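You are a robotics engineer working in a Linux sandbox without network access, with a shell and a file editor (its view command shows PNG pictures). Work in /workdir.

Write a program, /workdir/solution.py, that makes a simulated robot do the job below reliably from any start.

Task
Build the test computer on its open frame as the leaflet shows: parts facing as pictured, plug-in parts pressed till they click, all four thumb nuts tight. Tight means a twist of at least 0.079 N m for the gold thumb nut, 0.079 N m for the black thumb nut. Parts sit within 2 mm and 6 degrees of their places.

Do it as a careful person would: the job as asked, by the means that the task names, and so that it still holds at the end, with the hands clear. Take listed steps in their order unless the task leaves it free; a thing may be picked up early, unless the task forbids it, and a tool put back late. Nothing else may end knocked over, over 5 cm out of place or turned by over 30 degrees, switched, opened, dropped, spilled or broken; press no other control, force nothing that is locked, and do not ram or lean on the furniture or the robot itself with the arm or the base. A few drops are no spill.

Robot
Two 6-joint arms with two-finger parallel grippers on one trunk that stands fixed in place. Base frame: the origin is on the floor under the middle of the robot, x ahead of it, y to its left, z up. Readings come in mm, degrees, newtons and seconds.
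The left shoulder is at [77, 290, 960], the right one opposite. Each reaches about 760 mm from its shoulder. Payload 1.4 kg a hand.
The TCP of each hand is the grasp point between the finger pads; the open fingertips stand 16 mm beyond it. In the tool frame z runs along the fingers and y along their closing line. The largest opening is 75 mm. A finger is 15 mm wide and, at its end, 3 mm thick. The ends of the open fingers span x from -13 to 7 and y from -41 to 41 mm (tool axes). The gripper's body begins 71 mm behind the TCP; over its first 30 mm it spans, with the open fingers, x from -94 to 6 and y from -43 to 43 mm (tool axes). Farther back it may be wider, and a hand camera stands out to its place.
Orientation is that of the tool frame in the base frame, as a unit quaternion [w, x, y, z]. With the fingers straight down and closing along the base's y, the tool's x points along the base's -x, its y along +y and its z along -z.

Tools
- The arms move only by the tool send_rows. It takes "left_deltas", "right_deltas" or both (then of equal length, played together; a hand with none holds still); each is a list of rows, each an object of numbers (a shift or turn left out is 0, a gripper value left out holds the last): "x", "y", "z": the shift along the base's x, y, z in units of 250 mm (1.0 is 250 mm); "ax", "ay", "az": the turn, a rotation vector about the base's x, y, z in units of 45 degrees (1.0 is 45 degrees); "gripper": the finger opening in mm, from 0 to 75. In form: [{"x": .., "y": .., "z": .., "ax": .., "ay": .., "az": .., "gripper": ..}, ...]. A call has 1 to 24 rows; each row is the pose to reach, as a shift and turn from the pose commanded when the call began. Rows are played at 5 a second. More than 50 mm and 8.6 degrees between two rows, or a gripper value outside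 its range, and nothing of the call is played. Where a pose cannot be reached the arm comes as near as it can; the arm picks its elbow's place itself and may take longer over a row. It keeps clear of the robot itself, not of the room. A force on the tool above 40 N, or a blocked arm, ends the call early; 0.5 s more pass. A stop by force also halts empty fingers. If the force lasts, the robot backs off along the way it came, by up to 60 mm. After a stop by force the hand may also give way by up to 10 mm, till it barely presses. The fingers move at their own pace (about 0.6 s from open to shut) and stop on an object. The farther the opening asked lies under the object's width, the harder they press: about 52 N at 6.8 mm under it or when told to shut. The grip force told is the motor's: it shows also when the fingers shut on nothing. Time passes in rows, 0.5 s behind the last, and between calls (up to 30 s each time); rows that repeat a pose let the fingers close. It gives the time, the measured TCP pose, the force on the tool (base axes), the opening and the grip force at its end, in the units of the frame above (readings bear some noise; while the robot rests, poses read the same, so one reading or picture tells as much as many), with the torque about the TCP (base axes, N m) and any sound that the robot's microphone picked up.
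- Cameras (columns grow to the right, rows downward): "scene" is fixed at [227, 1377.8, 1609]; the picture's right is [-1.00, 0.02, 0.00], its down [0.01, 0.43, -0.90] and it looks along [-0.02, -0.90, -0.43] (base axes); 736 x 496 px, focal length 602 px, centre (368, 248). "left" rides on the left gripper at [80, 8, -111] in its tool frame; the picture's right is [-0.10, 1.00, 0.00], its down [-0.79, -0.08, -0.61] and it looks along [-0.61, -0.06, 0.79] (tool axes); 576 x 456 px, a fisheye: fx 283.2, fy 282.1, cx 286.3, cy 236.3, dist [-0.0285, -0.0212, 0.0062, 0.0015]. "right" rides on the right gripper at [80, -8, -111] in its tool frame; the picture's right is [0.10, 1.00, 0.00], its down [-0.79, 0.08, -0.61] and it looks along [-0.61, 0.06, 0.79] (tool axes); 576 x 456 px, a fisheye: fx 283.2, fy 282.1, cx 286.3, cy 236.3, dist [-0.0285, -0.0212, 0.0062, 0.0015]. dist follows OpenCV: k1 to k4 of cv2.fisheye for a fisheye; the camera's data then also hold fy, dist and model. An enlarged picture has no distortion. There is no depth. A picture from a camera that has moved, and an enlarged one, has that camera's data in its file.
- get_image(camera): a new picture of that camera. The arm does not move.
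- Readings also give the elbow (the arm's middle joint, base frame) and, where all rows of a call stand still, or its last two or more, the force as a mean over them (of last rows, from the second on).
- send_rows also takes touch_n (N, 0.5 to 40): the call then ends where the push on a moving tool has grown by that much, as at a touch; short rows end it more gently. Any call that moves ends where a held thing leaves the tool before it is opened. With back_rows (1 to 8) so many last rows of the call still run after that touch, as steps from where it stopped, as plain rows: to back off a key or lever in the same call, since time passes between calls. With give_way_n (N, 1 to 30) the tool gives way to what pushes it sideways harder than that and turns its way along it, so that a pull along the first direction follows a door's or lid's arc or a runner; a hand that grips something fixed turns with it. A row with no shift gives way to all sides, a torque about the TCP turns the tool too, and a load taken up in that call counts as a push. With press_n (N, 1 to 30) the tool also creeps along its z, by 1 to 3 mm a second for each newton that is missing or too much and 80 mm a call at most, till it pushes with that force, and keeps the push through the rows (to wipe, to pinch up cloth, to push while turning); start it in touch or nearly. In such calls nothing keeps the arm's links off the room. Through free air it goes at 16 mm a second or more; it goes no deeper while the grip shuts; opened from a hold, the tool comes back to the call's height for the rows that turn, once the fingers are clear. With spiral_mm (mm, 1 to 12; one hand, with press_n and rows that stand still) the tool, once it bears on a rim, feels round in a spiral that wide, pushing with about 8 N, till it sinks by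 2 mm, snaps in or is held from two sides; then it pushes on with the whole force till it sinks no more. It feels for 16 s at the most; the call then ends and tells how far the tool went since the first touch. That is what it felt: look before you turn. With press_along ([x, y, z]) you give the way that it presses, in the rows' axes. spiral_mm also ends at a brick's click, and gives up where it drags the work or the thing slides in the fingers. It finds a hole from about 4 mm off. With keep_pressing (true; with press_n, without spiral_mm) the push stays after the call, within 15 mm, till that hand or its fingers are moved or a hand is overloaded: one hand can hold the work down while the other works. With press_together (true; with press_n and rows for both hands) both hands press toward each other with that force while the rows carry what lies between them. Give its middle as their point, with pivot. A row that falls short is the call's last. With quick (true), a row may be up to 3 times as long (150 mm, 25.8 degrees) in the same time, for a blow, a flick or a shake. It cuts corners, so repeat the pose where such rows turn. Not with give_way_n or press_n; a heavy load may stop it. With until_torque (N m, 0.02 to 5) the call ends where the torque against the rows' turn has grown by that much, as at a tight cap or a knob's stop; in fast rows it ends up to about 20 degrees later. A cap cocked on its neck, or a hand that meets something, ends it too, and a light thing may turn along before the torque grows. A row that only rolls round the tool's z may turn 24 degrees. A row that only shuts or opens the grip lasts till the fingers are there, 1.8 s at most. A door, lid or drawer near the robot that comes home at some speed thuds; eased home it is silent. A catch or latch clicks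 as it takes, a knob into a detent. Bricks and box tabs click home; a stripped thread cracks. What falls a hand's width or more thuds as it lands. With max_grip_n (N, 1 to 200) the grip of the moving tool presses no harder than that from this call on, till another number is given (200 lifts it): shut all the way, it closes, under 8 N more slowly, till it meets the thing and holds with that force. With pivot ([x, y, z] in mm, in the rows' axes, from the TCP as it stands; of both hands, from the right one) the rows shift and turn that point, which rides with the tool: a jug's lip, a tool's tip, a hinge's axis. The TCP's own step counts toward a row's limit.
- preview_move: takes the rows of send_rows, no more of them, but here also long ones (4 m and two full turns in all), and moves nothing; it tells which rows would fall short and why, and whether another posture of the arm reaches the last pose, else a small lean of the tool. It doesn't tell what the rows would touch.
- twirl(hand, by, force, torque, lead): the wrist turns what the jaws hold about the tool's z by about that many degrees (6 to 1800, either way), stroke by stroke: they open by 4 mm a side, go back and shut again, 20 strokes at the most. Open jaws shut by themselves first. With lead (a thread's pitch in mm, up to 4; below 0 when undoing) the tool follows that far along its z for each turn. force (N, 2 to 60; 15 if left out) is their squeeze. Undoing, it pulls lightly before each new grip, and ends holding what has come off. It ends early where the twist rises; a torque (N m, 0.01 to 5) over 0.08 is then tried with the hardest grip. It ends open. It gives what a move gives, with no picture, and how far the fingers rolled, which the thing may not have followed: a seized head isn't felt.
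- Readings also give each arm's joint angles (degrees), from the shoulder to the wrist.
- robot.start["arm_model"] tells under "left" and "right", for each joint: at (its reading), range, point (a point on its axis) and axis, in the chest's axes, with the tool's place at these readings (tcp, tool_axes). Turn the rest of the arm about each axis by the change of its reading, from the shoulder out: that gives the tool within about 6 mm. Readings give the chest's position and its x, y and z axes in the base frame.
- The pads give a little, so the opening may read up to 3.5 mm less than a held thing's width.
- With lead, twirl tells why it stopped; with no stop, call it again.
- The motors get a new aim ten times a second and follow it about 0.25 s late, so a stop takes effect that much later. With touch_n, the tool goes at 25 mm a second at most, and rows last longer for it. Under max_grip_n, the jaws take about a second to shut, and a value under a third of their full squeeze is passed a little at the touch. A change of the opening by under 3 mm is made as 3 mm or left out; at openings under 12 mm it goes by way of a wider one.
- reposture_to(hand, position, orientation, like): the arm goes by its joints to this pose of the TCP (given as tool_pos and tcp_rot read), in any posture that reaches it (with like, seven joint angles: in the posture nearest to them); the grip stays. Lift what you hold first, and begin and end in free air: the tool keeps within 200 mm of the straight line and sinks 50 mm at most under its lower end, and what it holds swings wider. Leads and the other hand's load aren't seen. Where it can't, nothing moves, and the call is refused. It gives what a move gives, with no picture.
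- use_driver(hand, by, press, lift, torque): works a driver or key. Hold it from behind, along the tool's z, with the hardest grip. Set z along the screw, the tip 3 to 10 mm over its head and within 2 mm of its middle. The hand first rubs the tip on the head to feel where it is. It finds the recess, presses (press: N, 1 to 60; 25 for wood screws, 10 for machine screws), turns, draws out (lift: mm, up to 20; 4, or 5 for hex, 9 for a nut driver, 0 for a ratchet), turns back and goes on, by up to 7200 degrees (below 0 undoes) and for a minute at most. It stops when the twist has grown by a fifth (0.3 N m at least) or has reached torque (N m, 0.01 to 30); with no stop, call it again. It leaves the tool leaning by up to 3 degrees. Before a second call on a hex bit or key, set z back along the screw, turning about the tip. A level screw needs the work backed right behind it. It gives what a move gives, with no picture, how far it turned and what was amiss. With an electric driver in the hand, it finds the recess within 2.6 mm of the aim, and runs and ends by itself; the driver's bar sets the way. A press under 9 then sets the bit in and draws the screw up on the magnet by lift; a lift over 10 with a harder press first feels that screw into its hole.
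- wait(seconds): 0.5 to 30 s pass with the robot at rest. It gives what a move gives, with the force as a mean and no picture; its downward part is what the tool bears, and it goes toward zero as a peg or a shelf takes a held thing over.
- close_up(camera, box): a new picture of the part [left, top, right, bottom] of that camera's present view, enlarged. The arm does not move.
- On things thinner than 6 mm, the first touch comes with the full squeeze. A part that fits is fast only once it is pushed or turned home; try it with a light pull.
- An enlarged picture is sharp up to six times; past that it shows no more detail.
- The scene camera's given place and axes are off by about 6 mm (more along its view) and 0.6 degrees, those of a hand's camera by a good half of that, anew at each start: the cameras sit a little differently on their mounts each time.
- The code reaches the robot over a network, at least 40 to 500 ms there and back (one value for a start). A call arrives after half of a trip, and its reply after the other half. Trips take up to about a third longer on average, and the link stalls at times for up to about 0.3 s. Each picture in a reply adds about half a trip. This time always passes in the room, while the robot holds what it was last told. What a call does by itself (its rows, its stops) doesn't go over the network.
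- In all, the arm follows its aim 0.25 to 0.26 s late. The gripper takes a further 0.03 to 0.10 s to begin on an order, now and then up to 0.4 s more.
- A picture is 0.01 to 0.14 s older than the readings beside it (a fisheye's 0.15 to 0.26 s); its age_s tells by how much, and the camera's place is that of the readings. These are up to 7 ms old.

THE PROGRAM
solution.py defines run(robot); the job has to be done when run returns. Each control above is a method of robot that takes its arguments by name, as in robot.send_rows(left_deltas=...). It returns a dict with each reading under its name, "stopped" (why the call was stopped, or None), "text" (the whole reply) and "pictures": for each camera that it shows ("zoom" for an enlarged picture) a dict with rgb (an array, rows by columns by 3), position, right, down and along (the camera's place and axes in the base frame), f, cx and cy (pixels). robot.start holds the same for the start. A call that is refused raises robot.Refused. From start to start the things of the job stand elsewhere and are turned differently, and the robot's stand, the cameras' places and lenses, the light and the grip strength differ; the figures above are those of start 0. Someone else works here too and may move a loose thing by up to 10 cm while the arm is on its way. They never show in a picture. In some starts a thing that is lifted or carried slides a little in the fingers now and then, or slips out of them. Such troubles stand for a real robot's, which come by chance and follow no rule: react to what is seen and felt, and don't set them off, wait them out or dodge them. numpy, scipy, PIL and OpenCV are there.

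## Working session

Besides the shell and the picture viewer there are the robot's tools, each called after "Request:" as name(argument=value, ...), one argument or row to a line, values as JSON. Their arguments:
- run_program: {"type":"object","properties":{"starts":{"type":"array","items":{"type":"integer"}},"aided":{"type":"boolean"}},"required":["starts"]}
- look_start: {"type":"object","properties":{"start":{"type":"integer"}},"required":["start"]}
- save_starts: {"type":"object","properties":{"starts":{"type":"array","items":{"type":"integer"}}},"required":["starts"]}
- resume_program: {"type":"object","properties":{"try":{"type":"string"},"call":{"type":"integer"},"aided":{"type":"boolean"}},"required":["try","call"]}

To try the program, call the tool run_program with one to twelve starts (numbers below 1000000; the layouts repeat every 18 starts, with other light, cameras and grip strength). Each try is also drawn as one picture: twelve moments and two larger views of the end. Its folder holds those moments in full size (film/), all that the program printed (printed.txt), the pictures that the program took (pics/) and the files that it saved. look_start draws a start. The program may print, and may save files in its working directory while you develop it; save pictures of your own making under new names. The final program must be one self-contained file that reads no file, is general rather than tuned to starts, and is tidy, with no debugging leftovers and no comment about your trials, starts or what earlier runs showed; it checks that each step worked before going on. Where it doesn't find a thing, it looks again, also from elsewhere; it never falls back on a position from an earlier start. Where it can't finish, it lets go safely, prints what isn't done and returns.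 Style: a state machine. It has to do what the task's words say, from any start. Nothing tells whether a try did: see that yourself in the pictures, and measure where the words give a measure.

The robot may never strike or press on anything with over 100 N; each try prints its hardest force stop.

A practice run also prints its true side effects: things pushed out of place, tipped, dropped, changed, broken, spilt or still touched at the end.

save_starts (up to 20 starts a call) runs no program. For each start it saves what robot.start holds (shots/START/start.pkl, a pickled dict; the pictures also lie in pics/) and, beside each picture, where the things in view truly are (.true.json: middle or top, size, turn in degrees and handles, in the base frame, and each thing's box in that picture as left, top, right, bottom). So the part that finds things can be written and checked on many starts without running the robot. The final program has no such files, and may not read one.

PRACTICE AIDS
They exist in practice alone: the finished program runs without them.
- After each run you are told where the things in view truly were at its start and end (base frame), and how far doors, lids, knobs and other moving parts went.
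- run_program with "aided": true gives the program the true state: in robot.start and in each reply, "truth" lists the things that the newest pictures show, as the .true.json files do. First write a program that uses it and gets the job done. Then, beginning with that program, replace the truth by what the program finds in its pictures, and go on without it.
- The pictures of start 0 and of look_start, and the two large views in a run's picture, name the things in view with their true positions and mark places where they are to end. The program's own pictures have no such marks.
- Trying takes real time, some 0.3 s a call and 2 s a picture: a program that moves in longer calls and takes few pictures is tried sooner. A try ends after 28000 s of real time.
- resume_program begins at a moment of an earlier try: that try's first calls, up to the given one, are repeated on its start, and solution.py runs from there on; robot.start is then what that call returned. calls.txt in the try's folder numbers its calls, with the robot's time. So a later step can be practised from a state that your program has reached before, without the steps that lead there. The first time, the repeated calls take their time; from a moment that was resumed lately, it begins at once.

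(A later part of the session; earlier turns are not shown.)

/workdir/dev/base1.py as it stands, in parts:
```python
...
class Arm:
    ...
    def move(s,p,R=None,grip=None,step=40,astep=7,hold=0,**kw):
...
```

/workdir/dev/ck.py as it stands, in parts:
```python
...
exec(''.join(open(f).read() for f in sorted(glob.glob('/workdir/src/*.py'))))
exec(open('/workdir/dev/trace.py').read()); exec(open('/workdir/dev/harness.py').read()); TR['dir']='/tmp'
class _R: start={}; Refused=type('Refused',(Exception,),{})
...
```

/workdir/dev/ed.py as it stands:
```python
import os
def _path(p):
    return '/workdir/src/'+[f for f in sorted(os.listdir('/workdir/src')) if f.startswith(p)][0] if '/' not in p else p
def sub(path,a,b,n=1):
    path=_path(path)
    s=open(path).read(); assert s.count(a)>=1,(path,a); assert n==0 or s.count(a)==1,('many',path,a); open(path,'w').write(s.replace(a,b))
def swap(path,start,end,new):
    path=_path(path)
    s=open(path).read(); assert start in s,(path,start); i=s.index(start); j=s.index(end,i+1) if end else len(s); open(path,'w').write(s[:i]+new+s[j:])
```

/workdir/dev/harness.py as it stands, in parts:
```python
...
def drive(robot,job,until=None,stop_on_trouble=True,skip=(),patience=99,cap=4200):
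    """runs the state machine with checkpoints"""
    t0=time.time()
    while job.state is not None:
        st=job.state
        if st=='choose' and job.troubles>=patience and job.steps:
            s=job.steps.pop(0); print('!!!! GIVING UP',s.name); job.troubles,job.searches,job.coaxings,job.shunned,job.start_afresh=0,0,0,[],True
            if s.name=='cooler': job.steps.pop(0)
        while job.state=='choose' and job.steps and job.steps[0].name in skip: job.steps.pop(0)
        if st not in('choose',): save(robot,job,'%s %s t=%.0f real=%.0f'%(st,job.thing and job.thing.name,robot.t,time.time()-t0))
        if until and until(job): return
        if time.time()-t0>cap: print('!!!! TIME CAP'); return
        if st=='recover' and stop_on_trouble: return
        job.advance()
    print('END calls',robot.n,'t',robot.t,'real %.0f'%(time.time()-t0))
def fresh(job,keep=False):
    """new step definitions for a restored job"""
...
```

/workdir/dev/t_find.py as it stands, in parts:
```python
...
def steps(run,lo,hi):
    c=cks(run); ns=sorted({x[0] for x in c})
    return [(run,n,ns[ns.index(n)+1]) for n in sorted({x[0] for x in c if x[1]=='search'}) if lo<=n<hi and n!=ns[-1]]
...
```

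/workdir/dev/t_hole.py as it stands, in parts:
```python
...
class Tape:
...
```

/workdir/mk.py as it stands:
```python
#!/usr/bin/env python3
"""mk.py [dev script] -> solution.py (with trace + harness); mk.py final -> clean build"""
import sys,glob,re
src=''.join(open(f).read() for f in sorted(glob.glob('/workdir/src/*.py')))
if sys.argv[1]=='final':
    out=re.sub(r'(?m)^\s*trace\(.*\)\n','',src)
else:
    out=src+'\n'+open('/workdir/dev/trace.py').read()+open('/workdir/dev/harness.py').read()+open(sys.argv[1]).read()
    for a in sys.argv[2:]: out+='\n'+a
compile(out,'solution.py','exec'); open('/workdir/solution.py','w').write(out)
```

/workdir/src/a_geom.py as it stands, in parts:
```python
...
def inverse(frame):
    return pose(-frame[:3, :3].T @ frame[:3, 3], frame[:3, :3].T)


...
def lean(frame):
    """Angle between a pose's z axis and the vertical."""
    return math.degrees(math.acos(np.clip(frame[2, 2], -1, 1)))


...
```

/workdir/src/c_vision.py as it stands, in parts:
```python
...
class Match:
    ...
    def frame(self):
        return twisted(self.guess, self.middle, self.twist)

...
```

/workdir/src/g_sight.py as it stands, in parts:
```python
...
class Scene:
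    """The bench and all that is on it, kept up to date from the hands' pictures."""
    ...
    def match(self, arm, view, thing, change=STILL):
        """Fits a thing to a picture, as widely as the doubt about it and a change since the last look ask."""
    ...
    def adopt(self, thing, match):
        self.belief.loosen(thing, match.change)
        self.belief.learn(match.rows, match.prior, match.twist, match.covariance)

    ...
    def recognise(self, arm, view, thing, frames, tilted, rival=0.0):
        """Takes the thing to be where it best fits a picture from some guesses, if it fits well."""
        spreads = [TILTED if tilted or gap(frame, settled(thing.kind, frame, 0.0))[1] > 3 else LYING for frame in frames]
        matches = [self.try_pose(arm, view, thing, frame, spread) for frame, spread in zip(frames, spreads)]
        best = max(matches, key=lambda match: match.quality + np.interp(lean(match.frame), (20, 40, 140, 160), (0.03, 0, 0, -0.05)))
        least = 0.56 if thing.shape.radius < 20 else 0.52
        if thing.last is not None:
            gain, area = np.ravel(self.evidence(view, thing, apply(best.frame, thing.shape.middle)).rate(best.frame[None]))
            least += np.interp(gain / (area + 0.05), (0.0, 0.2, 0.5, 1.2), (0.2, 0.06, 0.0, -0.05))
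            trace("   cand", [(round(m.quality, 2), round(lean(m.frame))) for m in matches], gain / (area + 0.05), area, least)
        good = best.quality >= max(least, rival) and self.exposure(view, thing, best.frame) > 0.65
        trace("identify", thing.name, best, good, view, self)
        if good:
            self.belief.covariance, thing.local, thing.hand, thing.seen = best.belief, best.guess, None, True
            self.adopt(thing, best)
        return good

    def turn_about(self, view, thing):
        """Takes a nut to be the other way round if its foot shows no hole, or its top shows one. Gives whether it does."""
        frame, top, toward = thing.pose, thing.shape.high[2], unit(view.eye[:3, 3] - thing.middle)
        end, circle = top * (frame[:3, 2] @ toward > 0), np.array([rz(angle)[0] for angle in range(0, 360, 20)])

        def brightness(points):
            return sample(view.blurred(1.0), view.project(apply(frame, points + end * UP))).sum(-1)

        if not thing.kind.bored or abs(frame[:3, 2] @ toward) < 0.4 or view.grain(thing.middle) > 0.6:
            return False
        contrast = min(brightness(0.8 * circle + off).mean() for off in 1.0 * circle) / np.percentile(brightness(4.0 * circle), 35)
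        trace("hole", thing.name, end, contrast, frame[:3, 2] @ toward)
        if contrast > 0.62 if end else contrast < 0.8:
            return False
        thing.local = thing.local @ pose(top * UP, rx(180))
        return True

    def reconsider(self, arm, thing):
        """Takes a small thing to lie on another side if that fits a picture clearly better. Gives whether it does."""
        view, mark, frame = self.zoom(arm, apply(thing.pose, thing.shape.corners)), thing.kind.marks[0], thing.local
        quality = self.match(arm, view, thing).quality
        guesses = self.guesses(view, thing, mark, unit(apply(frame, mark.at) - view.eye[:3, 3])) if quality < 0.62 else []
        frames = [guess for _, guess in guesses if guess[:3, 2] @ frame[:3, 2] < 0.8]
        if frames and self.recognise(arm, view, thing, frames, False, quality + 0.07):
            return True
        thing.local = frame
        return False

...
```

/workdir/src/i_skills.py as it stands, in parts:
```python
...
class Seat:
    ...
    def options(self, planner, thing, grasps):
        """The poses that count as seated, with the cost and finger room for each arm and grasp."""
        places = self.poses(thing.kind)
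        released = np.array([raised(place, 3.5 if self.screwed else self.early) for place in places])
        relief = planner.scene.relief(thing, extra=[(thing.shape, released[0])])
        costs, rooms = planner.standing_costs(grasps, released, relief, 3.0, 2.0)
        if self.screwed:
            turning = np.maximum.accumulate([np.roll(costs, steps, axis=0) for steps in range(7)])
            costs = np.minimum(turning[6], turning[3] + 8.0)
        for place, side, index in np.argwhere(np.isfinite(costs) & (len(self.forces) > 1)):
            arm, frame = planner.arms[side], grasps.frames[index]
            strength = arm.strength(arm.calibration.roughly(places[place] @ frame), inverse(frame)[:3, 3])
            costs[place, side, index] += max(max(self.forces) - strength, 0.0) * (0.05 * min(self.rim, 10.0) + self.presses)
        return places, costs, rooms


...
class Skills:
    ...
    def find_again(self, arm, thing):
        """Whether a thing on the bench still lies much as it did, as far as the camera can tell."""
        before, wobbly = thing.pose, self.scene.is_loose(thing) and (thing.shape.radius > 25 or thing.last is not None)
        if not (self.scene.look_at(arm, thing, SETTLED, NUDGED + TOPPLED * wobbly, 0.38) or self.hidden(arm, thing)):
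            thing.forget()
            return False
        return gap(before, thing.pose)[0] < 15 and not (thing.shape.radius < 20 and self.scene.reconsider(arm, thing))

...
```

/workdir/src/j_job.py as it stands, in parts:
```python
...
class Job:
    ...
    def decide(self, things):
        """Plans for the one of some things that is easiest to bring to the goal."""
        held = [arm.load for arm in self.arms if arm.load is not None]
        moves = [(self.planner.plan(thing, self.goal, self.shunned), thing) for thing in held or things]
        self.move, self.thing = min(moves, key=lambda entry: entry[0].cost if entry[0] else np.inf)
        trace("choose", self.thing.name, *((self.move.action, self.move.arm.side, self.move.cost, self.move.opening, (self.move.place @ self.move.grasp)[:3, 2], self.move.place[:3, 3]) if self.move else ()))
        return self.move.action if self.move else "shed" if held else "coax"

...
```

```bash
cd /workdir && cat > /tmp/e.py <<'E'
exec(open('/workdir/dev/ed.py').read())
sub('g_sight','if contrast > 0.62 if end else contrast < 0.8:','if contrast > 0.5 if end else contrast < 0.8:')
sub('g_sight','''            self.adopt(thing, best)
        return good
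''','''            self.adopt(thing, best)
            view.eye = arm.eye
            self.turn_about(view, thing)
        return good
''')
sub('g_sight','''        quality = self.match(arm, view, thing).quality
''','''        quality = self.match(arm, view, thing).quality
        if quality > 0.45 and self.turn_about(view, thing):
            return True
''')
sub('g_sight','''frames = [guess for _, guess in guesses if guess[:3, 2] @ frame[:3, 2] < 0.8]''','''frames = [guess for _, guess in guesses if -0.8 * thing.kind.bored - 1.1 * (not thing.kind.bored) < guess[:3, 2] @ frame[:3, 2] < 0.8]''')
sub('g_sight','''frames = [guess for _, guess in guesses if -0.8 * thing.kind.bored - 1.1 * (not thing.kind.bored) < guess[:3, 2] @ frame[:3, 2] < 0.8]''','''frames = [guess for _, guess in guesses if 37 < lean(inverse(frame) @ guess) <= (143 if thing.kind.bored else 180)]''')
sub('i_','''        if self.screwed:
            turning =''','''        if len(places) == 2:
            costs[1] += 4.0
        if self.screwed:
            turning =''')
sub('/workdir/dev/harness.py',"""'real %.0f'%(time.time()-t0))
def fresh""","""'real %.0f cpu %.0f'%(time.time()-t0,time.process_time()))
def fresh""")
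E
python3 /tmp/e.py; sed -n '/^def lean/,/^def /p' src/a_geom.py; cat src/f_arm.py | sed -n '/def play/,$p'
```

```text
def lean(frame):
    """Angle between a pose's z axis and the vertical."""
    return math.degrees(math.acos(np.clip(frame[2, 2], -1, 1)))


def wrap(angle, period=360.0):
    def play(self, aims, opening=None, **options):
        """Sends joint commands as rows."""
        aims = [np.clip(aim, np.maximum(JOINT_LOW, (-180, -180, 16, -180, -180, -180)) + 0.1, JOINT_HIGH - 0.1) for aim in aims]
        longest = np.array([46.0, 8.2]) * (3 if options.get("quick") else 1)
        tools = [self.chain.tool(aim) for aim in (self.aim, *aims)]
        counts = [math.floor((gap(a, b) / longest).max()) + 1 for a, b in zip(tools, tools[1:])]
        aims = [aim for a, b, count in zip([self.aim, *aims], aims, counts) for aim in np.linspace(a, b, count + 1)[1:]]
        while aims:
            part, aims, start = aims[:24], aims[24:], self.chain.tool(self.aim)
            steps = [np.r_[(tool[:3, 3] - start[:3, 3]) / 250, turn_of(tool[:3, :3] @ start[:3, :3].T) / 45]
                     for tool in map(self.chain.tool, part)]
            rows = [dict(zip(("x", "y", "z", "ax", "ay", "az"), map(float, step))) for step in steps]
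            if opening is not None:
                rows[0]["gripper"] = opening
            self.note(self.robot.send_rows(**{self.side + "_deltas": rows}, **options))
            self.calibration.wander(np.abs(part[-1] - self.aim).max())
            for aim in part:
                self.posture.trend = np.clip(self.posture.trend + (aim - self.aim) / self.LAG, -1, 1)
                self.aim = aim
            if self.reply["stopped"] or "out of reach" in self.reply["text"]:
                reason = self.reply["stopped"] or "out of reach"
                self.relax()
                raise Trouble(f"the {self.side} arm was stopped: {reason}")

    def relax(self):
        """Makes the present pose the commanded one."""
        self.aim, self.goal = self.posture.q.copy(), self.posture.q.copy()
        tool = self.chain.tool(self.aim)
        x, y, z, w = Rotation.from_matrix(tool[:3, :3]).as_quat()
        self.note(self.robot.reposture_to(hand=self.side, position=tool[:3, 3].tolist(), orientation=[w, x, y, z]))

    def timed(self, aims, speed):
        """Rows along a string of commands, of so many millimetres at most, that go gently at the ends and near full stretch."""
        aims = np.array([self.aim, *aims])
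        shares = np.linspace(0, 1, 9)[1:, None]
        fine = np.vstack([aims[:1], *(a + shares * (b - a) for a, b in zip(aims, aims[1:]))])
        tools = [self.chain.tool(q) for q in fine]
        steps = np.c_[[gap(a, b) for a, b in zip(tools, tools[1:])], np.abs(np.diff(fine, axis=0))]
        limits = np.r_[speed, min(7.5, speed / 3), np.maximum(speed * self.PACE, 1.5)]
        stretched = steps[:, 4] / np.interp(fine[1:, 2], (30, 55), (1.1, 5.0))
        clock = np.cumsum(np.r_[0.0, np.maximum((steps / limits).max(1), stretched) + 1e-9])
        count = math.ceil(clock[-1]) + 2
        pace = np.minimum(np.minimum(np.arange(1, count + 1), np.arange(count, 0, -1)), 3.0)
        pace = np.full(count, 1.0) if count < 5 else pace
        while clock[-1] * pace.max() / pace.sum() > 1.0:
            pace = np.insert(pace, len(pace) // 2, pace.max())
        moments = np.cumsum(pace) / pace.sum() * clock[-1]
        rows = np.stack([np.interp(moments, clock, joint) for joint in fine.T], 1)
        return [*rows, rows[-1]]

    def commands(self, path):
        """Commands for a string of joint positions, each leading in the direction in which the joint moves."""
        aims, way, last = [], self.posture.trend, self.goal
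        for q in path:
            way = np.clip(way + (q - last) / 0.1, -1, 1)
            aims.append(self.command(q, way))
            last = q
        return aims

    def follow(self, path, speed=40.0):
        rows = self.timed(self.commands(path), speed)
        self.play(rows + rows[-1:] * 2 * (speed > 20))
        self.goal = path[-1]

    def line(self, start, end):
        """Joint positions along the straight way between two poses."""
        count = math.ceil(max(gap(start, end)) / 8) + 1
        return [self.reaching(blend(start, end, share)) for share in np.linspace(0, 1, count + 1)[1:]]

    def reaching(self, tool):
        """The joint position for a pose. Where the arm is too short, the hand leans out about its own or its load's foot."""
        def leaning(angle):
            return self.calibration.exact(turned_about(tool, foot, turn(angle * axis)))

        def spare(angle):
            q = leaning(angle)
            return min(q[2] - 21.0, JOINT_HIGH[3] - 1.0 - q[3])

        points = apply(tool, SHUT_TIPS if self.load is None else apply(self.load.local, self.load.shape.corners))
        foot, axis = points[points[:, 2] < points[:, 2].min() + 4.0].mean(0), unit(np.cross(tool[:3, 3] - self.chain.base, UP))
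        return within_range(leaning(brentq(spare, 0.0, 30.0, xtol=0.02) if spare(0.0) < 0 < spare(30.0) else 0.0))

    def slide(self, tool, speed=12.0):
        self.follow(self.line(self.tool, tool), speed)

    def approach(self, tool, back):
        """Comes to a pose from a little way back, with every joint running up from a known side."""
        start = within_range(self.calibration.exact(shifted(tool, back)))
        step = self.calibration.exact(tool) - start
        way = np.where(np.abs(step) > 0.15, np.sign(step), (1, 1, 1, 1, 1, self.chain.mirror))
        q = self.calibration.exact(tool, way)
        behind = q - way * np.maximum(np.abs(step), self.RUN_UP)
        first, second, last = self.command(behind, -way), self.command(behind, way), self.command(q, way)
        count = max(4, math.ceil(norm(back) / 6))
        rows = self.timed([first], 15.0) + [second + (last - second) * share for share in np.linspace(0, 1, count + 1)]
        self.play([*rows, last])
        self.goal = q
        if (self.tool - tool)[:3, 3] @ unit(back) < 2.5:
            self.learn_leads(q, (way > 0).astype(int))

    def learn_leads(self, q, side):
        effect = self.chain.jacobian(q) * np.repeat((1.0, 2.5), 3)[:, None]
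        miss = np.clip(np.linalg.solve(effect.T @ effect + 0.8 * np.eye(6), effect.T @ effect @ (q - self.posture.q)), -1, 1)
        self.leads[side, np.arange(6)] += 0.5 * miss
        self.leads[1 - side, np.arange(6)] += 0.2 * miss
        self.leads = np.clip(self.leads, [-2.4 * self.LAG, 0 * self.LAG], [0 * self.LAG, 2.4 * self.LAG])

    def strength(self, q, point):
        """The hardest downward push at a point in the tool frame that the soft joints allow."""
        far, wide = gap(self.chain.tool(q), self.chain.tool(q + self.yielding(q, -20.0 * UP, point)))
        return 20.0 * min(112.0 / far, 18.5 / wide)

    def push(self, tool, force, point, rows=5):
        """Aims at a pose and leans toward it with a force that acts at a point in the tool frame."""
        q = self.calibration.exact(tool)
        aim = self.command(q, np.zeros(6)) + self.yielding(q, force, point)
        far, wide = gap(self.chain.tool(self.aim), self.chain.tool(aim))
        rows = max(rows, math.ceil(max(far / 30, wide / 5)))
        self.play([self.aim + (aim - self.aim) * share for share in (*np.linspace(0, 1, rows + 1)[1:], 1.0)])
        self.goal = self.posture.q.copy()

    def lean_on(self, way, sway, point):
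        """Carries a push on to the hardest that the robot's own pressing gives, swings it to both sides and lets it off."""
        q = self.posture.q
        creep = apply(self.chain.tool(q + self.yielding(q, way, point)) - self.chain.tool(q), point)
        shares = np.r_[np.zeros(8), np.sin(np.linspace(0, 2 * np.pi, 16))]
        self.play([self.aim + self.yielding(q, share * sway, point) for share in shares],
                  press_n=min(35.0 * unit(creep) @ way, 30.0), press_along=unit(creep).tolist())
        trace("leant", self.force, self.heard)
        self.relax()

    def haul(self, path, force, point):
        """Moves along joint positions against a force."""
        forces = np.broadcast_to(force, (len(path), 3))
        aims = [aim + self.yielding(q, load, point) for aim, q, load in zip(self.commands(path), path, forces)]
        self.play(self.timed(aims, 6.0))
        self.goal = self.posture.q.copy()

    def stir(self, tool, radius, force, point):
        """Presses down at a pose while going round it in ever smaller circles."""
        angles = np.radians(np.arange(0, 22 * 50, 50))
        ways = np.c_[np.cos(angles), np.sin(angles), 0 * angles]
        sizes = np.linspace(1.0, 0.25, len(ways))
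        path = [self.calibration.exact(shifted(tool, radius * size * way)) for size, way in zip(sizes, ways)]
        forces = [force * (0.25 * size * np.cross(UP, way) - UP) for size, way in zip(sizes, ways)]
        aims = [aim + self.yielding(q, load, point) for aim, q, load in zip(self.commands(path), path, forces)]
        q = self.calibration.exact(tool)
        self.play([*aims, *[self.command(q, np.zeros(6)) + self.yielding(q, -force * UP, point)] * 2])
        self.goal = self.posture.q.copy()

    def spin(self, tool, angle, step, force=np.zeros(3), middle=None, opening=None):
        """Turns the hand from a pose about a vertical axis, by so many degrees a row, after setting the fingers."""
        count, middle = math.ceil(abs(angle) / step), tool[:3, 3] if middle is None else middle
        shares = np.r_[0.5, np.arange(1.5, count + 1), count + 1] / (count + 1)
        path = [self.calibration.exact(turned_about(tool, middle, rz(angle * share))) for share in shares]
        aims = [aim + self.yielding(q, force, np.zeros(3)) for aim, q in zip(self.commands(path), path)]
        self.play([self.aim] * (opening is not None) + [*aims, aims[-1]], opening, quick=step > 7)
        self.goal = path[-1]

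    def holds(self, width):
        """Whether the shut fingers stand far enough apart to have a thing of some width between them."""
        return self.opening > max(0.85 * width - 1.5, width - 7.0)

    def grip(self, opening):
        self.note(self.robot.send_rows(**{self.side + "_deltas": [{"gripper": float(np.clip(opening, 0, 75))}] * 2}))


def within_range(q):
    """The nearest joint position that the arm can take. An overstretched one is drawn in without turning the hand."""
    short = max(21.0 - q[2], 0.0)
    back = min(short, 7.2) / 2
    return np.clip(q + (0, -back, short, back - short, 0, 0), JOINT_LOW, JOINT_HIGH)
```

```bash
cd /workdir && cat src/h_plan.py | head -330
```

```text
# ------------------------------------------------------------------ clearance

def sheet(corners, step):
    """Points spread over a quadrilateral."""
    a, b, c, d = np.array(corners, float)
    rows = np.linspace(0, 1, math.ceil(max(norm(d - a), norm(c - b)) / step) + 1)
    ends = [(a + share * (d - a), b + share * (c - b)) for share in rows]
    return np.vstack([np.linspace(first, last, math.ceil(norm(last - first) / step) + 1) for first, last in ends])


def skin(solid, step):
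    """Points spread over the sides of a solid."""
    under, over = np.split(solid.corners, 2)
    sides = [(under[k - 1], under[k], over[k], over[k - 1]) for k in range(len(under))]
    points = np.vstack([sheet(side, step) for side in sides + ([under, over] if len(under) == 4 else [])])
    return points[spaced(points, range(len(points)), step / 2, len(points))]


class Glove:
    """Points on a shut hand, with the way each moves as it opens and the extra margin that it needs."""

    def __init__(self):
        groups = []
        for side in (1, -1):
            for k, (first, second) in enumerate(zip(FINGER_LEVELS, FINGER_LEVELS[1:])):
                for face in (2, 3):
                    corners = [(x, side * ring[face], ring[0]) for ring, xs in ((first, (first[1], 6.6)), (second, (6.6, second[1])))
                               for x in xs]
                    groups.append((sheet(corners, 5.0 + 5 * k), side, k * (face - 2)))
            groups.append((sheet([(x, side * 25, z) for x, z in ((-94, -52), (7, -52), (7, -66), (-94, -66))], 14), side, 2))
        groups += [(skin(solid, 20.0), 0, 3) for solid in hand_body()]
        self.points = np.vstack([points for points, _, _ in groups])
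        self.sides = np.concatenate([np.full(len(points), side) for points, side, _ in groups])
        self.extras = np.concatenate([np.full(len(points), extra) for points, _, extra in groups])
        self.few = np.unique(np.r_[ConvexHull(self.points + np.outer(self.sides, (0, 15, 0))).vertices])
        self.basis = np.c_[self.points, np.ones(len(self.points)), self.sides / 2].T.astype(np.float32)

    def at(self, tools, openings, chosen=slice(None)):
        frames = np.concatenate([tools[:, :3], tools[:, :3, 1:2] * openings[:, None, None]], 2, dtype=np.float32)
        basis = self.basis[:, chosen]
        return (frames.reshape(-1, 5) @ basis).reshape(len(tools), 3, basis.shape[1]).swapaxes(1, 2)


GLOVE = Glove()


class Relief:
    """The heights of a scene on a millimetre grid, widened by growing margins."""

    CORNER, SIZE = np.array([150, -750]), np.array([850, 1500])
    WIDER, HIGHER = (1, 3, 5, 8, 12, 17), np.array([0.6, 1.0, 1.2, 4.0, 8.0, 12.0])
    GAPS = np.array([2.7, 4.7, 6.7])

    def __init__(self, things, base=None):
        self.plain = np.full(self.SIZE, BENCH_TOP - 200, np.float32) if base is None else base.plain.copy()
        for shape, frame in things:
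            for solid in shape.solids:
                self.stamp(solid, frame)

    def maps(self):
        maps, heights = [], self.plain
        for step in range(1, self.WIDER[-1] + 1):
            heights = cv2.dilate(heights, cv2.getStructuringElement(cv2.MORPH_RECT if step % 2 else cv2.MORPH_CROSS, (3, 3)))
            if step in self.WIDER:
                maps.append(heights + np.float32(self.HIGHER[len(maps)]))
        return np.stack(maps)

    def stamp(self, solid, frame):
        corners = apply(frame, solid.corners)[:, :2] - self.CORNER
        low, high = (np.clip(limit, 0, self.SIZE).astype(int) for limit in (corners.min(0), corners.max(0) + 2))
        normals = solid.normals @ frame[:3, :3].T
        offsets = solid.offsets + normals @ frame[:3, 3] + 0.5 * np.hypot(normals[:, 0], normals[:, 1])
        x, y = (np.arange(a, b) + corner for a, b, corner in zip(low, high, self.CORNER))
        rise = np.where(np.abs(normals[:, 2]) < 1e-5, 1e-5, normals[:, 2])
        bounds = (offsets - np.multiply.outer(x, normals[:, 0])[:, None] - np.multiply.outer(y, normals[:, 1])) / rise
        top, bottom = bounds[..., rise > 0].min(-1), bounds[..., rise < 0].max(-1)
        patch = self.plain[low[0]:high[0], low[1]:high[1]]
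        np.maximum(patch, np.where(top >= bottom, top, -np.inf), out=patch)

    @classmethod
    def cells(cls, points):
        x, y = (np.clip(points[..., k] + float(0.5 - cls.CORNER[k]), 0, float(cls.SIZE[k] - 1)).astype(np.int32) for k in (0, 1))
        return x * int(cls.SIZE[1]) + y

    def spaces(self, low, high):
        """For each cell, the distance to the nearest one whose height over the bench lies outside a range."""
        inside = (self.plain > BENCH_TOP + low) & (self.plain < BENCH_TOP + high)
        return cv2.distanceTransform(inside.astype(np.uint8), cv2.DIST_L2, 5)

    def heights(self, points):
        return self.plain.take(self.cells(points))

    def lowered(self, kind, frames, ray):
        """Poses moved along a ray until they touch the ground."""
        frames, points = frames.copy(), placed(frames, kind.skin)
        for way in (ray / ray[2], ray / ray[2], UP):
            shifts = np.outer((self.heights(points) - points[..., 2]).max(1), way)
            frames[:, :3, 3] += shifts
            points += shifts[:, None]
        return frames

    def clear(self, points, margins):
        layers = np.minimum(margins, len(self.WIDER) - 1).astype(np.int32) * self.plain.size
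        return (points[..., 2] >= self.maps.take(self.cells(points) + layers)).all(-1)

    def under(self, motors):
        """Whether it stays below the wrist's housings."""
        points = motors[..., None, :] + np.array([(16, 0, -23), (-16, 0, -23), (0, 16, -23), (0, -16, -23)])
        return (points[..., 2] >= self.maps[-1].take(self.cells(points))).all((-1, -2))

    def room(self, tools, widths, grades=3):
        """For each hand pose, the widest of the finger gaps that is clear from above; -1 for none."""
        room, left = np.full(len(tools), -1), np.arange(len(tools))
        for grade, finger_gap in enumerate(self.GAPS[:grades]):
            for chosen in (GLOVE.few, slice(None)):
                fits = [self.clear(GLOVE.at(tools[part], np.minimum(widths[part] + 2 * finger_gap, 75), chosen),
                                   GLOVE.extras[chosen] + grade) for part in np.array_split(left, len(left) // 300 + 1)]
                left = left[np.concatenate(fits)]
            room[left] = grade
        return room


# --------------------------------------------------------------------- grasps

STAND_OFF = 55.0


def backed(distance):
    """The step of a hand back along its fingers."""
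    return pose((0, 0, -distance))


class Grasps:
    """Tool poses in a thing's own frame, with the widths that the fingers meet, a cost and the widest finger gap for each."""

    def __init__(self, frames, widths, costs, rooms=None):
        self.frames, self.widths, self.costs = np.array(frames), np.array(widths, float), np.array(costs, float)
        self.rooms = np.full(len(self.costs), 2) if rooms is None else np.array(rooms)

    def some(self, chosen):
        return Grasps(self.frames[chosen], self.widths[chosen], self.costs[chosen], self.rooms[chosen])


def grasps_at(pinch, kind):
    """Frame, width and cost of the ways to put the pads on two faces."""
    face, half = pinch.face, pinch.size / 2
    pad = np.array([(x, z) for z in np.arange(0.5, 27, 1.0) for x in np.arange(6.1, -5.9 - 0.87 * z, -1.0)])
    anchors = [np.zeros(2)] + [sign * half * axis * 0.7 for axis in np.eye(2)[half > 26] for sign in (1, -1)]
    for anchor, angle in itertools.product(anchors, np.radians(np.arange(0, 360, 15))):
        way = np.array([math.sin(angle), -math.cos(angle)])
        behind = (half + np.sign(way) * anchor) / (np.abs(way) + 1e-9)
        entry = int(behind[1] <= behind[0])
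        for bite, flip in itertools.product(pinch.bites, (1, -1)):
            axes = np.c_[np.cross(flip * pinch.across, way @ face), flip * pinch.across, way @ face]
            tip = anchor + way * ((bite - 6.3 * abs(way[1 - entry])) / abs(way[entry]) - behind[entry])
            touching = tip + np.outer(pad[:, 0], face @ axes[:, 0]) - np.outer(pad[:, 1], way)
            touching = touching[(np.abs(touching) <= half).all(1)]
            if bite < pinch.size[entry] + 3 and len(touching) >= 30:
                arm = norm(face @ (kind.centre - pinch.middle) - touching.mean(0))
                cost = (36 + 0.12 * arm * min(kind.weight, 4.0) + 0.5 * arm) / math.sqrt(min(len(touching), 300)) - 2.0
                yield pose(pinch.middle + (tip - TIP * way) @ face, axes), pinch.width, cost


def own_rooms(shape, frames, widths):
    """For each grasp, the widest of the finger gaps with which the hand slips over a shape; -1 for none."""
    rooms = np.full(len(frames), -1)
    for grade, finger_gap in enumerate(Relief.GAPS):
        good = np.flatnonzero(rooms == grade - 1)
        for back in (0, 12, 26, 45):
            points = GLOVE.at(frames[good] @ backed(back), np.minimum(widths[good] + 2 * finger_gap, 75))
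            owner, spot = np.nonzero(((points > shape.low - 8) & (points < shape.high + 8)).all(-1))
            touch = [shape.distance(points[owner[part], spot[part]]) < 0.4 + 2.0 * GLOVE.extras[spot[part]]
                     for part in np.array_split(np.arange(len(owner)), len(owner) // 5000 + 1)]
            good = np.delete(good, owner[np.concatenate(touch)])
        rooms[good] = grade
    return rooms


@functools.lru_cache(maxsize=None)
def grasps_of(kind):
    """The grasps that the hand can slip over the thing along its fingers."""
    grasps = Grasps(*zip(*(grasp for pinch in kind.pinches for grasp in grasps_at(pinch, kind))))
    grasps.rooms = own_rooms(kind.shape, grasps.frames, grasps.widths)
    return grasps.some(grasps.rooms >= 0)


def one_grasp(kind, frame, width):
    return Grasps([frame], [width], [0.0], np.maximum(own_rooms(kind.shape, frame[None], np.array([width])), 0))


def crowding(grasps):
    """For all pairs of grasps, a cost for the two hands' closeness; infinite where they would meet."""
    grid, corner, step = hand_field()
    result, extras = np.zeros((len(grasps.frames),) * 2), GLOVE.extras[::3]
    points = GLOVE.at(grasps.frames, grasps.widths + 14, slice(None, None, 3))
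    for k, (frame, width) in enumerate(zip(grasps.frames, grasps.widths)):
        local = apply(inverse(frame), points)
        local[..., 1] = np.abs(local[..., 1]) - (width / 2 + 7) * (local[..., 2] > -66)
        cells = np.clip(np.rint((local - corner) / step), 0, np.array(grid.shape) - 1).astype(int)
        spare = grid[tuple(np.moveaxis(cells, -1, 0))] - 7.0 - 3.0 * extras
        result[k] = np.where(spare.min(1) > 0, np.maximum(16.0 - spare[:, extras == 3].min(1), 0) / 5, np.inf)
    return result + result.T


@functools.lru_cache(maxsize=None)
def hand_field():
    """Distances from a shut hand on a grid."""
    corner, step = np.array([-140.0, -60.0, -240.0]), 4.0
    cells = np.stack(np.meshgrid(np.arange(72), np.arange(40), np.arange(76), indexing="ij"), -1)
    shape = hand_shape(0.0)
    return np.array([shape.distance(corner + step * layer.reshape(-1, 3)) for layer in cells]).reshape(72, 40, 76), corner, step


# ---------------------------------------------------------------------- routes

SHALLOWER = np.array([0.0, 1.5, 3.0])


class Move:
    """What to do next with a thing: the arm, its grasp, the thing's pose and the opening to come or go with."""

    def __init__(self, action, arm, grasp, width, place, opening, cost, shift=None):
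        self.action, self.arm, self.grasp, self.width = action, arm, grasp, width
        self.place, self.opening, self.cost, self.shift = place, opening, cost, shift


def towed(thing, point, shift, steps=6):
    """The poses of a thing on the bench while one of its points is moved along."""
    frames, frame, gyration = [], thing.pose, 0.57 * thing.shape.radius
    for k in range(steps):
        arm = (point + k * shift / steps - apply(frame, thing.kind.centre)) * (1, 1, 0)
        swing = math.degrees(np.cross(arm, shift / steps)[2] / (arm @ arm + gyration ** 2))
        frame = shifted(turned_about(frame, point + k * shift / steps, rz(swing)), shift / steps)
        frames.append(frame)
    return np.array(frames)


def off_trunk(tools):
    """Whether the wrist and the camera keep away from the robot's body."""
    return (placed(tools, np.array([-WRIST_TO_TCP, (95.0, 0.0, -120.0)]))[..., 0] > (170, 200)).all(-1)


class Planner:
    """Finds the cheapest way to bring a thing to a goal, regrasping it on the bench or in the air where needed."""

    REGRASP, HANDOVER = 12.0, 10.0

    def __init__(self, scene):
        self.scene, self.arms = scene, scene.arms

    def reach_costs(self, arm, tools, relief):
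        """How awkward tool poses are for an arm; infinite where it can't take them."""
        q = arm.calibration.roughly(tools)
        room = leeway(q)
        good = (room > 1.0) & off_trunk(tools)
        good[good] = relief.under(arm.chain.motors(tools[good], q[good]))
        return np.where(good, 16.0 / (np.maximum(room, 0) + 2.0) + (np.maximum(60.0 - q[..., 2], 0) / 14) ** 2, np.inf)

    def standing_costs(self, grasps, places, relief, upright=1.0, care=1.0, steep=0.4):
        """Cost and finger room for each place, arm and grasp, for a thing that is taken or left from above."""
        tools = places[:, None] @ grasps.frames
        costs = np.full((len(places), 2, len(grasps.frames)), np.inf)
        where = np.nonzero(tools[..., 2, 2] < -steep)
        tools = tools[where]
        above = tools.copy()
        above[:, 2, 3] += 25.0
        spare = np.array([arm.calibration.leeway(above) for arm in self.arms])
        reach = np.where(spare > -2, [self.reach_costs(arm, tools, relief) for arm in self.arms] + 0.4 * np.maximum(4 - spare, 0), np.inf)
        room = np.full(len(tools), -1)
        useful = np.isfinite(reach).any(0)
        room[useful] = np.minimum(relief.room(tools[useful], grasps.widths[where[1]][useful]), grasps.rooms[where[1]][useful])
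        tilt = np.degrees(np.arccos(-np.maximum(tools[:, 2, 2], -1)))
        costs[where[0], :, where[1]] = (care * reach + np.array([2.5, 0.8, 0.0, np.inf])[room] + upright * (tilt / 35) ** 2
                                        + (upright - 1) * (tilt / 35) ** 4).T
        rooms = np.zeros((len(places), len(grasps.frames)), int)
        rooms[where] = room
        return costs, rooms

    def taking_costs(self, grasps, places, relief, whole):
        """The same for a hand that comes and goes along its fingers. whole: the scene with the thing itself."""
        costs, rooms = self.standing_costs(grasps, places, relief, steep=0.12)
        place, index = np.nonzero(np.isfinite(costs).any(1))
        tools = places[place] @ grasps.frames[index] @ backed(STAND_OFF)
        free = (whole.room(tools, grasps.widths[index] + 2 * Relief.GAPS[rooms[place, index]], 1) >= 0) & off_trunk(tools)
        costs[place, :, index] += np.where([free & (arm.calibration.leeway(tools) > 0) for arm in self.arms], 0.0, np.inf).T
        return costs, rooms

    def free_spots(self, relief, radius, banned=None):
        """Bare places on the mat and the trays with room for a thing: some near each arm and some near both."""
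        heights = relief.plain if banned is None else np.maximum(relief.plain, banned.plain)
        space = sum(cv2.distanceTransform((np.abs(heights - floor) < 1.0).astype(np.uint8), cv2.DIST_L2, 5)[::10, ::10]
                    for floor in (BENCH_TOP, BENCH_TOP + 4.0))
        inland = relief.spaces(-1.0, np.inf)[::10, ::10]
        cells = np.argwhere((space > radius + 10) & (inland > radius + 24))
        points = np.c_[cells * 10 + Relief.CORNER, heights[::10, ::10][tuple(cells.T)]]
        distances = [np.linalg.norm(points[:, :2] - arm.chain.base[:2], axis=1) for arm in self.arms]
        roominess = (3.0 * np.minimum(space - radius, 35) + 1.5 * np.minimum(inland - radius, 130))[tuple(cells.T)]
        chosen = [spaced(points, np.argsort(1.5 * np.abs(distance - 380) - roominess + 0.25 * np.abs(points[:, 1])), 60.0, count)
                  for distance, count in zip([*distances, np.maximum(*distances)], (4, 4, 3))]
        return points[np.unique(np.concatenate(chosen)).astype(int)]

    def bench_places(self, kind, relief, rests, banned=None):
        spots = self.free_spots(relief, 0.8 * kind.shape.radius, banned)
        return np.array([pose(spot, rz(yaw)) @ rest for spot in spots for rest in rests for yaw in range(0, 360, 45)]).reshape(-1, 4, 4)

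    def air_places(self, kind):
        count = 400
        random = np.random.default_rng(1)
        places = np.tile(np.eye(4), (count, 1, 1))
        places[:, :3, :3] = Rotation.random(count, random_state=1).as_matrix()
        middles = random.uniform((370, -50, 935), (470, 50, 965), (count, 3))
        places[:, :3, 3] = middles - places[:, :3, :3] @ kind.shape.middle
        return places

    def air_costs(self, grasps, places, relief):
        """Cost for each place, arm and grasp of holding a thing in the air with the hand on its own side."""
        tools = places[:, None] @ grasps.frames
        costs = np.full((len(places), 2, len(grasps.frames)), np.inf)
        for k, arm in enumerate(self.arms):
            where = np.nonzero((tools[..., 2, 2] < -0.15) & (arm.chain.mirror * tools[..., 1, 2] < -0.1))
            back = tools[where] @ backed(STAND_OFF)
            costs[where[0], k, where[1]] = np.where((arm.calibration.leeway(back) > 3) & off_trunk(back),
                                                    self.reach_costs(arm, tools[where], relief) + 1.0 + back[:, 2, 2], np.inf)
        return costs

    def jostling(self, side, own, others):
        """For all pairs of poses of one hand and of the other, a cost for the closeness of their cameras and wrist motors."""
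```

```bash
cd /workdir
export OMP_NUM_THREADS=1; cat > /tmp/t.py <<'E'
exec(open('/workdir/dev/t_hole.py').read().split("if __name__")[0])
for call in (373,355):
    job=ck('054_start19',call); arm=job.move.arm; arm.robot=Tape('054_start19',call); t=job.thing
    print(job.skills.find_again(arm,t),lean(t.pose))
    job.goal=job.steps[0]; print(job.decide([t]))
E
python3 /tmp/t.py && ./mk.py dev/go.py "OPT.update(patience=5,cap=6600)"
```

```text
swinging [ 15.97   5.68  26.31 -28.66  12.08 -78.75]
099 meas black nut     ok  q0.52 s0.67 c0.40 n267 su2.9 tw[ -2.1  -1.6   0.  -17.3   2.1  -0.9] @[372.3 348.4 747.3]
hole black nut 14.85 0.051471632 0.95
False 177.62767945725687
choose black nut pick left 60.08 26.9 [ 0.67 -0.56 -0.48] [372.07 348.47 760.91]
pick
swinging [ -19.89   -3.32    6.78   -4.57   -1.61 -113.03]
095 meas black nut     ok  q0.55 s0.57 c0.54 n310 su1.9 tw[-1.9  1.4  0.4  0.1 -0.2 -0.4] @[351.8 400.1 740.4]
hole black nut 14.85 1.0053358 0.91
096 iden black nut     BAD q0.42 s0.34 c0.53 n243 su2.1 tw[ 4.2 -0.3 -5.1 -0.   0.   3.9] @[363.5 398.4 741.6]
True 0.3289469501579922
choose black nut pick left 2.59 26.9 [ 0.01 -0.   -1.  ] [352.55 399.59 740.  ]
pick
```

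Request:
run_program(
  starts=[45,52],
)

```text
start 45: the program ran to its end; ended at 3829 s after 1462 calls; force stops 0; side effects: none; picture: runs/055_start45/film.png
truly, at the start (base frame, mm): open test frame middle [605.0, 68.0, 756.0], turned -170.0 degrees; bare mainboard middle [613.0, 293.0, 776.0], turned -90.0 degrees; desktop processor middle [465.0, 355.0, 758.0], turned -90.0 degrees; contact frame middle [477.0, 257.0, 759.0], turned -90.0 degrees; gold thumb nut middle [412.0, 437.0, 747.0], turned -103.0 degrees; black thumb nut middle [565.0, 429.0, 747.0], turned 11.0 degrees; purple memory module middle [449.0, -210.0, 760.0], turned -90.0 degrees; gold thumb nut middle [408.0, -77.0, 747.0], turned -28.0 degrees; black thumb nut middle [402.0, -146.0, 747.0], turned 163.0 degrees; purple memory module middle [490.0, -210.0, 760.0], turned -90.0 degrees; chipset heat sink middle [431.0, -5.0, 749.0], turned -138.0 degrees; start button module middle [423.0, 52.0, 748.0], turned 74.0 degrees; plug-in power module middle [470.0, -327.0, 763.0], turned -90.0 degrees; tower cooler middle [705.0, -130.0, 770.0], turned 50.0 degrees; cooler fan middle [712.0, -278.0, 756.0], turned -9.0 degrees; slim graphics card middle [615.0, -330.0, 783.0], turned -90.0 degrees
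truly, at the end (base frame, mm): open test frame middle [497.0, 75.0, 756.0], turned 176.0 degrees; bare mainboard middle [517.0, 73.0, 777.0], turned 176.0 degrees; contact frame middle [504.0, 58.0, 772.0], turned 175.0 degrees; gold thumb nut middle [601.0, 145.0, 770.0], turned -92.0 degrees; black thumb nut middle [546.0, 55.0, 783.0], turned -14.0 degrees; purple memory module middle [522.0, 136.0, 781.0], turned 176.0 degrees; gold thumb nut middle [445.0, 157.0, 770.0], turned -49.0 degrees; black thumb nut middle [462.0, 61.0, 783.0], turned -163.0 degrees; purple memory module middle [521.0, 117.0, 781.0], turned 176.0 degrees; chipset heat sink middle [571.0, 82.0, 773.0], turned 85.0 degrees; start button module middle [403.0, 144.0, 762.0], turned 85.0 degrees; plug-in power module middle [442.0, 83.0, 784.0], turned 176.0 degrees; tower cooler middle [505.0, 73.0, 824.0], turned 175.0 degrees; cooler fan middle [506.0, 92.0, 840.0], turned 175.0 degrees; slim graphics card middle [603.0, 51.0, 804.0], turned 175.0 degrees; test drive middle [394.0, 48.0, 803.0], turned 176.0 degrees
-0.53  0.9 ]
gripped 16.5 16.7
choose card hand_over right 135.34 32.7 [-0.1   0.68 -0.72] [393.84  12.49 958.96]
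== checkpoint 1420 hand_over card t=3711 real=6473
370 meas card          ok  q0.49 s0.54 c0.44 n234 su0.9 tw[ 0.2  0.4 -0.5  0.5 -0.2  0.3] @[394.2  10.5 959.1]
371 meas card          ok  q0.85 s0.85 c0.85 n122 su1.2 tw[-1.5  0.3  0.  -0.5  0.2 -0.4] @[392.9  10.8 958.7]
372 meas card          ok  q0.71 s0.69 c0.74 n173 su1.4 tw[-0.2  1.4 -0.1  0.7  0.  -0.1] @[393.5  12.  959.1]
close_on miss [-4.96  0.41  3.63]
close_on miss [-5.23  1.12  5.  ]
close_on miss [-4.73  1.11  4.78]
close_on miss [-4.82  1.45  4.25]
close_on miss [-3.94  2.2   3.24]
close_on miss [-2.09  1.76  5.  ]
close_on miss [-3.7   2.48  4.09]
gripped 16.5 16.7
choose card deliver right 121.24 26.1 [ 0.06  0.86 -0.5 ] [584.24  55.96 763.08]
== checkpoint 1439 deliver card t=3765 real=6554
witness [ 36.04  25.63  95.09  36.86 103.61  32.35]
swinging [ 0.01 -0.46  1.19 -0.95 -0.08  0.3 ]
373 meas frame         ok  q0.54 s0.52 c0.56 n145 su0.8 tw[ 0.9  0.   0.2  0.1 -0.2  0. ] @[490.8  79.5 740.8]
374 meas card          ok  q0.71 s0.70 c0.72 n167 su0.9 tw[-0.1 -0.6 -0.5  0.7  0.2  0.2] @[584.3  55.3 782.7]
375 meas frame         ok  q0.65 s0.61 c0.70 n136 su0.8 tw[-0.3  0.8 -0.1  0.1  0.  -0.1] @[489.4  80.4 740.5]
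376 meas card          ok  q0.75 s0.84 c0.66 n159 su1.8 tw[ 0.5  1.7 -1.8 -1.  -0.1  0.2] @[584.9  56.4 780.9]
swinging [-0.01 -0.31  0.62 -0.53 -0.01  0.22]
377 meas frame         ok  q0.55 s0.55 c0.55 n141 su0.8 tw[ 0.1  0.1  0.3 -0.  -0.  -0. ] @[489.9  79.6 740.8]
378 meas card          ok  q0.70 s0.69 c0.72 n164 su0.6 tw[-0.1 -0.1 -0.  -0.   0.1 -0.1] @[585.6  56.6 771.2]
379 meas frame         ok  q0.64 s0.61 c0.67 n150 su0.3 tw[-0.1  0.   0.   0.   0.  -0. ] @[489.6  79.5 740.6]
380 meas card          ok  q0.70 s0.84 c0.58 n143 su0.5 tw[ 0.3  0.2  0.3  0.2 -0.1  0. ] @[585.9  57.1 771.5]
hover [-1.26  1.3 ] 8.39 8.57 [-0.15 -0.9   1.18 -0.45 -0.33  0.49]
hover [-0.66  1.24] 7.43 7.87 [-0.06 -1.66  2.6  -1.64  0.    0.74]
hover [-1.74  0.8 ] 7.87 8.13 [-0.03 -1.55  2.11 -1.    0.5   0.69]
hover [0.49 1.18] 4.67 5.54 [-0.05 -1.58  2.04 -1.22 -0.37  0.55]
lower [0.04 1.42] [2.42 2.56] [2.9 1.  0.4] 
lower [-0.58  1.06] [1.74 1.85] [1.1 0.1 0.8] 
bear 6.0 [1.55 0.67] [-0.9  0.3] [0.2 0.8 4.1] 
bear 12.0 [2.52 0.09] [-4.5  -2.37] [ 1.4 -0.8 11.2] 
bear 12.74 [ 3.07 -0.72] [-5.47 -2.62] [-1.6 -0.3 11.1] 
== checkpoint 1462 check card t=3829 real=6716
!!!! TIME CAP

start 52: the program ran to its end; ended at 2807 s after 1173 calls; force stops 1, the hardest at 40 N; side effects: none; picture: runs/055_start52/film.png
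truly, at the start (base frame, mm): open test frame middle [627.0, 91.0, 756.0], turned 85.0 degrees; bare mainboard middle [615.0, 345.0, 776.0], turned -90.0 degrees; desktop processor middle [470.0, 405.0, 758.0], turned -79.0 degrees; contact frame middle [469.0, 314.0, 759.0], turned -92.0 degrees; gold thumb nut middle [402.0, 403.0, 747.0], turned 125.0 degrees; black thumb nut middle [436.0, -32.0, 747.0], turned -83.0 degrees; purple memory module middle [449.0, -160.0, 760.0], turned -90.0 degrees; gold thumb nut middle [419.0, 83.0, 747.0], turned -63.0 degrees; black thumb nut middle [435.0, 49.0, 747.0], turned 5.0 degrees; purple memory module middle [490.0, -160.0, 760.0], turned -90.0 degrees; chipset heat sink middle [473.0, 75.0, 749.0], turned -76.0 degrees; start button module middle [421.0, 215.0, 748.0], turned -110.0 degrees; plug-in power module middle [470.0, -277.0, 763.0], turned -90.0 degrees; tower cooler middle [649.0, -130.0, 797.0], turned -90.0 degrees; cooler fan middle [552.0, -130.0, 784.0], turned -90.0 degrees; slim graphics card middle [615.0, -280.0, 783.0], turned -90.0 degrees
truly, at the end (base frame, mm): open test frame middle [472.0, 92.0, 756.0], turned 88.0 degrees; bare mainboard middle [471.0, 72.0, 777.0], turned 88.0 degrees; contact frame middle [455.0, 85.0, 772.0], turned 88.0 degrees; gold thumb nut middle [552.0, 148.0, 770.0], turned 103.0 degrees; purple memory module middle [515.0, 71.0, 781.0], turned 88.0 degrees; gold thumb nut middle [547.0, -8.0, 770.0], turned -32.0 degrees; black thumb nut middle [454.0, 43.0, 783.0], turned -8.0 degrees; purple memory module middle [534.0, 71.0, 781.0], turned 88.0 degrees; chipset heat sink middle [482.0, 19.0, 774.0], turned -1.0 degrees; start button module middle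 [537.0, 189.0, 762.0], turned 178.0 degrees; plug-in power module middle [478.0, 148.0, 785.0], turned 88.0 degrees; tower cooler middle [471.0, 84.0, 824.0], turned 88.0 degrees; cooler fan middle [489.0, 84.0, 840.0], turned 88.0 degrees; slim graphics card middle [452.0, -11.0, 804.0], turned 88.0 degrees; test drive middle [440.0, 194.0, 803.0], turned 88.0 degrees; yellow power lead middle [628.0, -470.0, 743.0]
4455
swinging [-0.08  0.7  -1.22  0.72 -0.03 -0.14]
305 meas frame         ok  q0.60 s0.61 c0.58 n150 su2.0 tw[ 0.2 -0.1  1.9  0.1 -0.2 -0. ] @[476.8  96.6 742.3]
306 meas card          ok  q0.50 s0.59 c0.41 n557 su1.7 tw[ 0.2  0.3 -0.7  0.2 -0.1  0.1] @[456.9   2.  765. ]
press [  0.04   2.   -13.86] [2.61 6.12 2.15] [ 0.72 -0.2   0.29] [-2.1 -1.3 13.3] 
press [  0.06   3.   -20.79] [ 2.61 13.32 -0.05] [ 2.16 -0.28  0.35] [-1.6 -1.9 19.5] 
press [  0.08   3.85 -26.72] [ 1.63 12.81 -2.26] [ 2.41 -0.04  0.35] [ 0.2 -0.6 24.4] 
press [  0.09   4.42 -30.68] [ 0.86 12.9  -4.24] [2.33 0.04 0.35] [-0.2 -1.7 29.9] 
press [  0.09   4.46 -30.97] [ 0.48 12.5  -7.59] [2.12 0.45 0.35] [-0.6 -3.1 30. ] 
   #1145 send_rows [] stopped in row 7 (right hand): the arm was blocked (hand on something outside); the commanded pose is now the measured one []
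press [  0.07   3.35 -23.23] [-1.59  9.79  0.77] [2.12 0.44 0.35] [-0.4 -1.3 20. ] 
leant [-7.  -7.7 27.1] 
== checkpoint 1151 check card t=2760 real=4604
swinging [-0.13  0.44 -0.82  0.5  -0.08 -0.11]
307 meas frame         ok  q0.56 s0.61 c0.52 n151 su2.3 tw[-0.3  1.6  2.1  0.3 -0.1  0.1] @[476.1  98.6 742.5]
308 meas card          ok  q0.48 s0.55 c0.42 n634 su2.3 tw[-0.1 -4.  -3.5  6.8 -0.4  0.1] @[457.3   1.8 764.1]
inspect [-0.1  -0.32] 0.54 0.95
== checkpoint 1154 press card t=2761 real=4609
swinging [-0.14  0.42 -0.71  0.44 -0.17 -0.17]
309 meas frame         ok  q0.61 s0.63 c0.59 n141 su2.4 tw[ 0.9 -1.7 -0.  -0.2  0.  -0.3] @[477.   94.8 740.4]
310 meas card          ok  q0.49 s0.58 c0.41 n583 su1.2 tw[-0.1  0.3 -0.3  0.3 -0.  -0. ] @[457.3   2.  764.1]
press [  0.04   1.99 -13.86] [-0.23  3.08  0.28] [0.82 0.03 0.43] [ 1.8 -0.2 14.2] 
press [  0.05   2.99 -20.79] [-0.5   3.76 -1.49] [0.83 0.19 0.42] [-1.1 -3.9 17.6] 
press [  0.07   3.85 -26.72] [-0.99  3.94 -2.81] [ 1.06 -0.07  0.42] [ 0.8 -2.8 25.6] 
   #1167 send_rows ['heard: snap'] None []
press [  0.08   4.42 -30.68] [-1.37  4.23 -4.78] [1.   0.34 0.41] [ 0.3 -2.5 29.7] heard: snap
== checkpoint 1169 check card t=2798 real=4696
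swinging [-0.15  0.62 -1.12  0.6  -0.21 -0.19]
311 meas frame         ok  q0.59 s0.61 c0.57 n142 su1.7 tw[ 0.2  1.   1.7  0.2 -0.1  0. ] @[476.5  97.8 742.1]
312 meas card          ok  q0.50 s0.59 c0.43 n617 su1.3 tw[ 0.2  0.8 -0.4 -0.3 -0.   0.1] @[457.3   1.8 763.3]
inspect [-0.13 -0.43] -0.15 -0.1
== checkpoint 1172 accept card t=2800 real=4700
== checkpoint 1172 finish card t=2800 real=4701
END calls 1173 t 2806.8 real 4706 cpu 342
```

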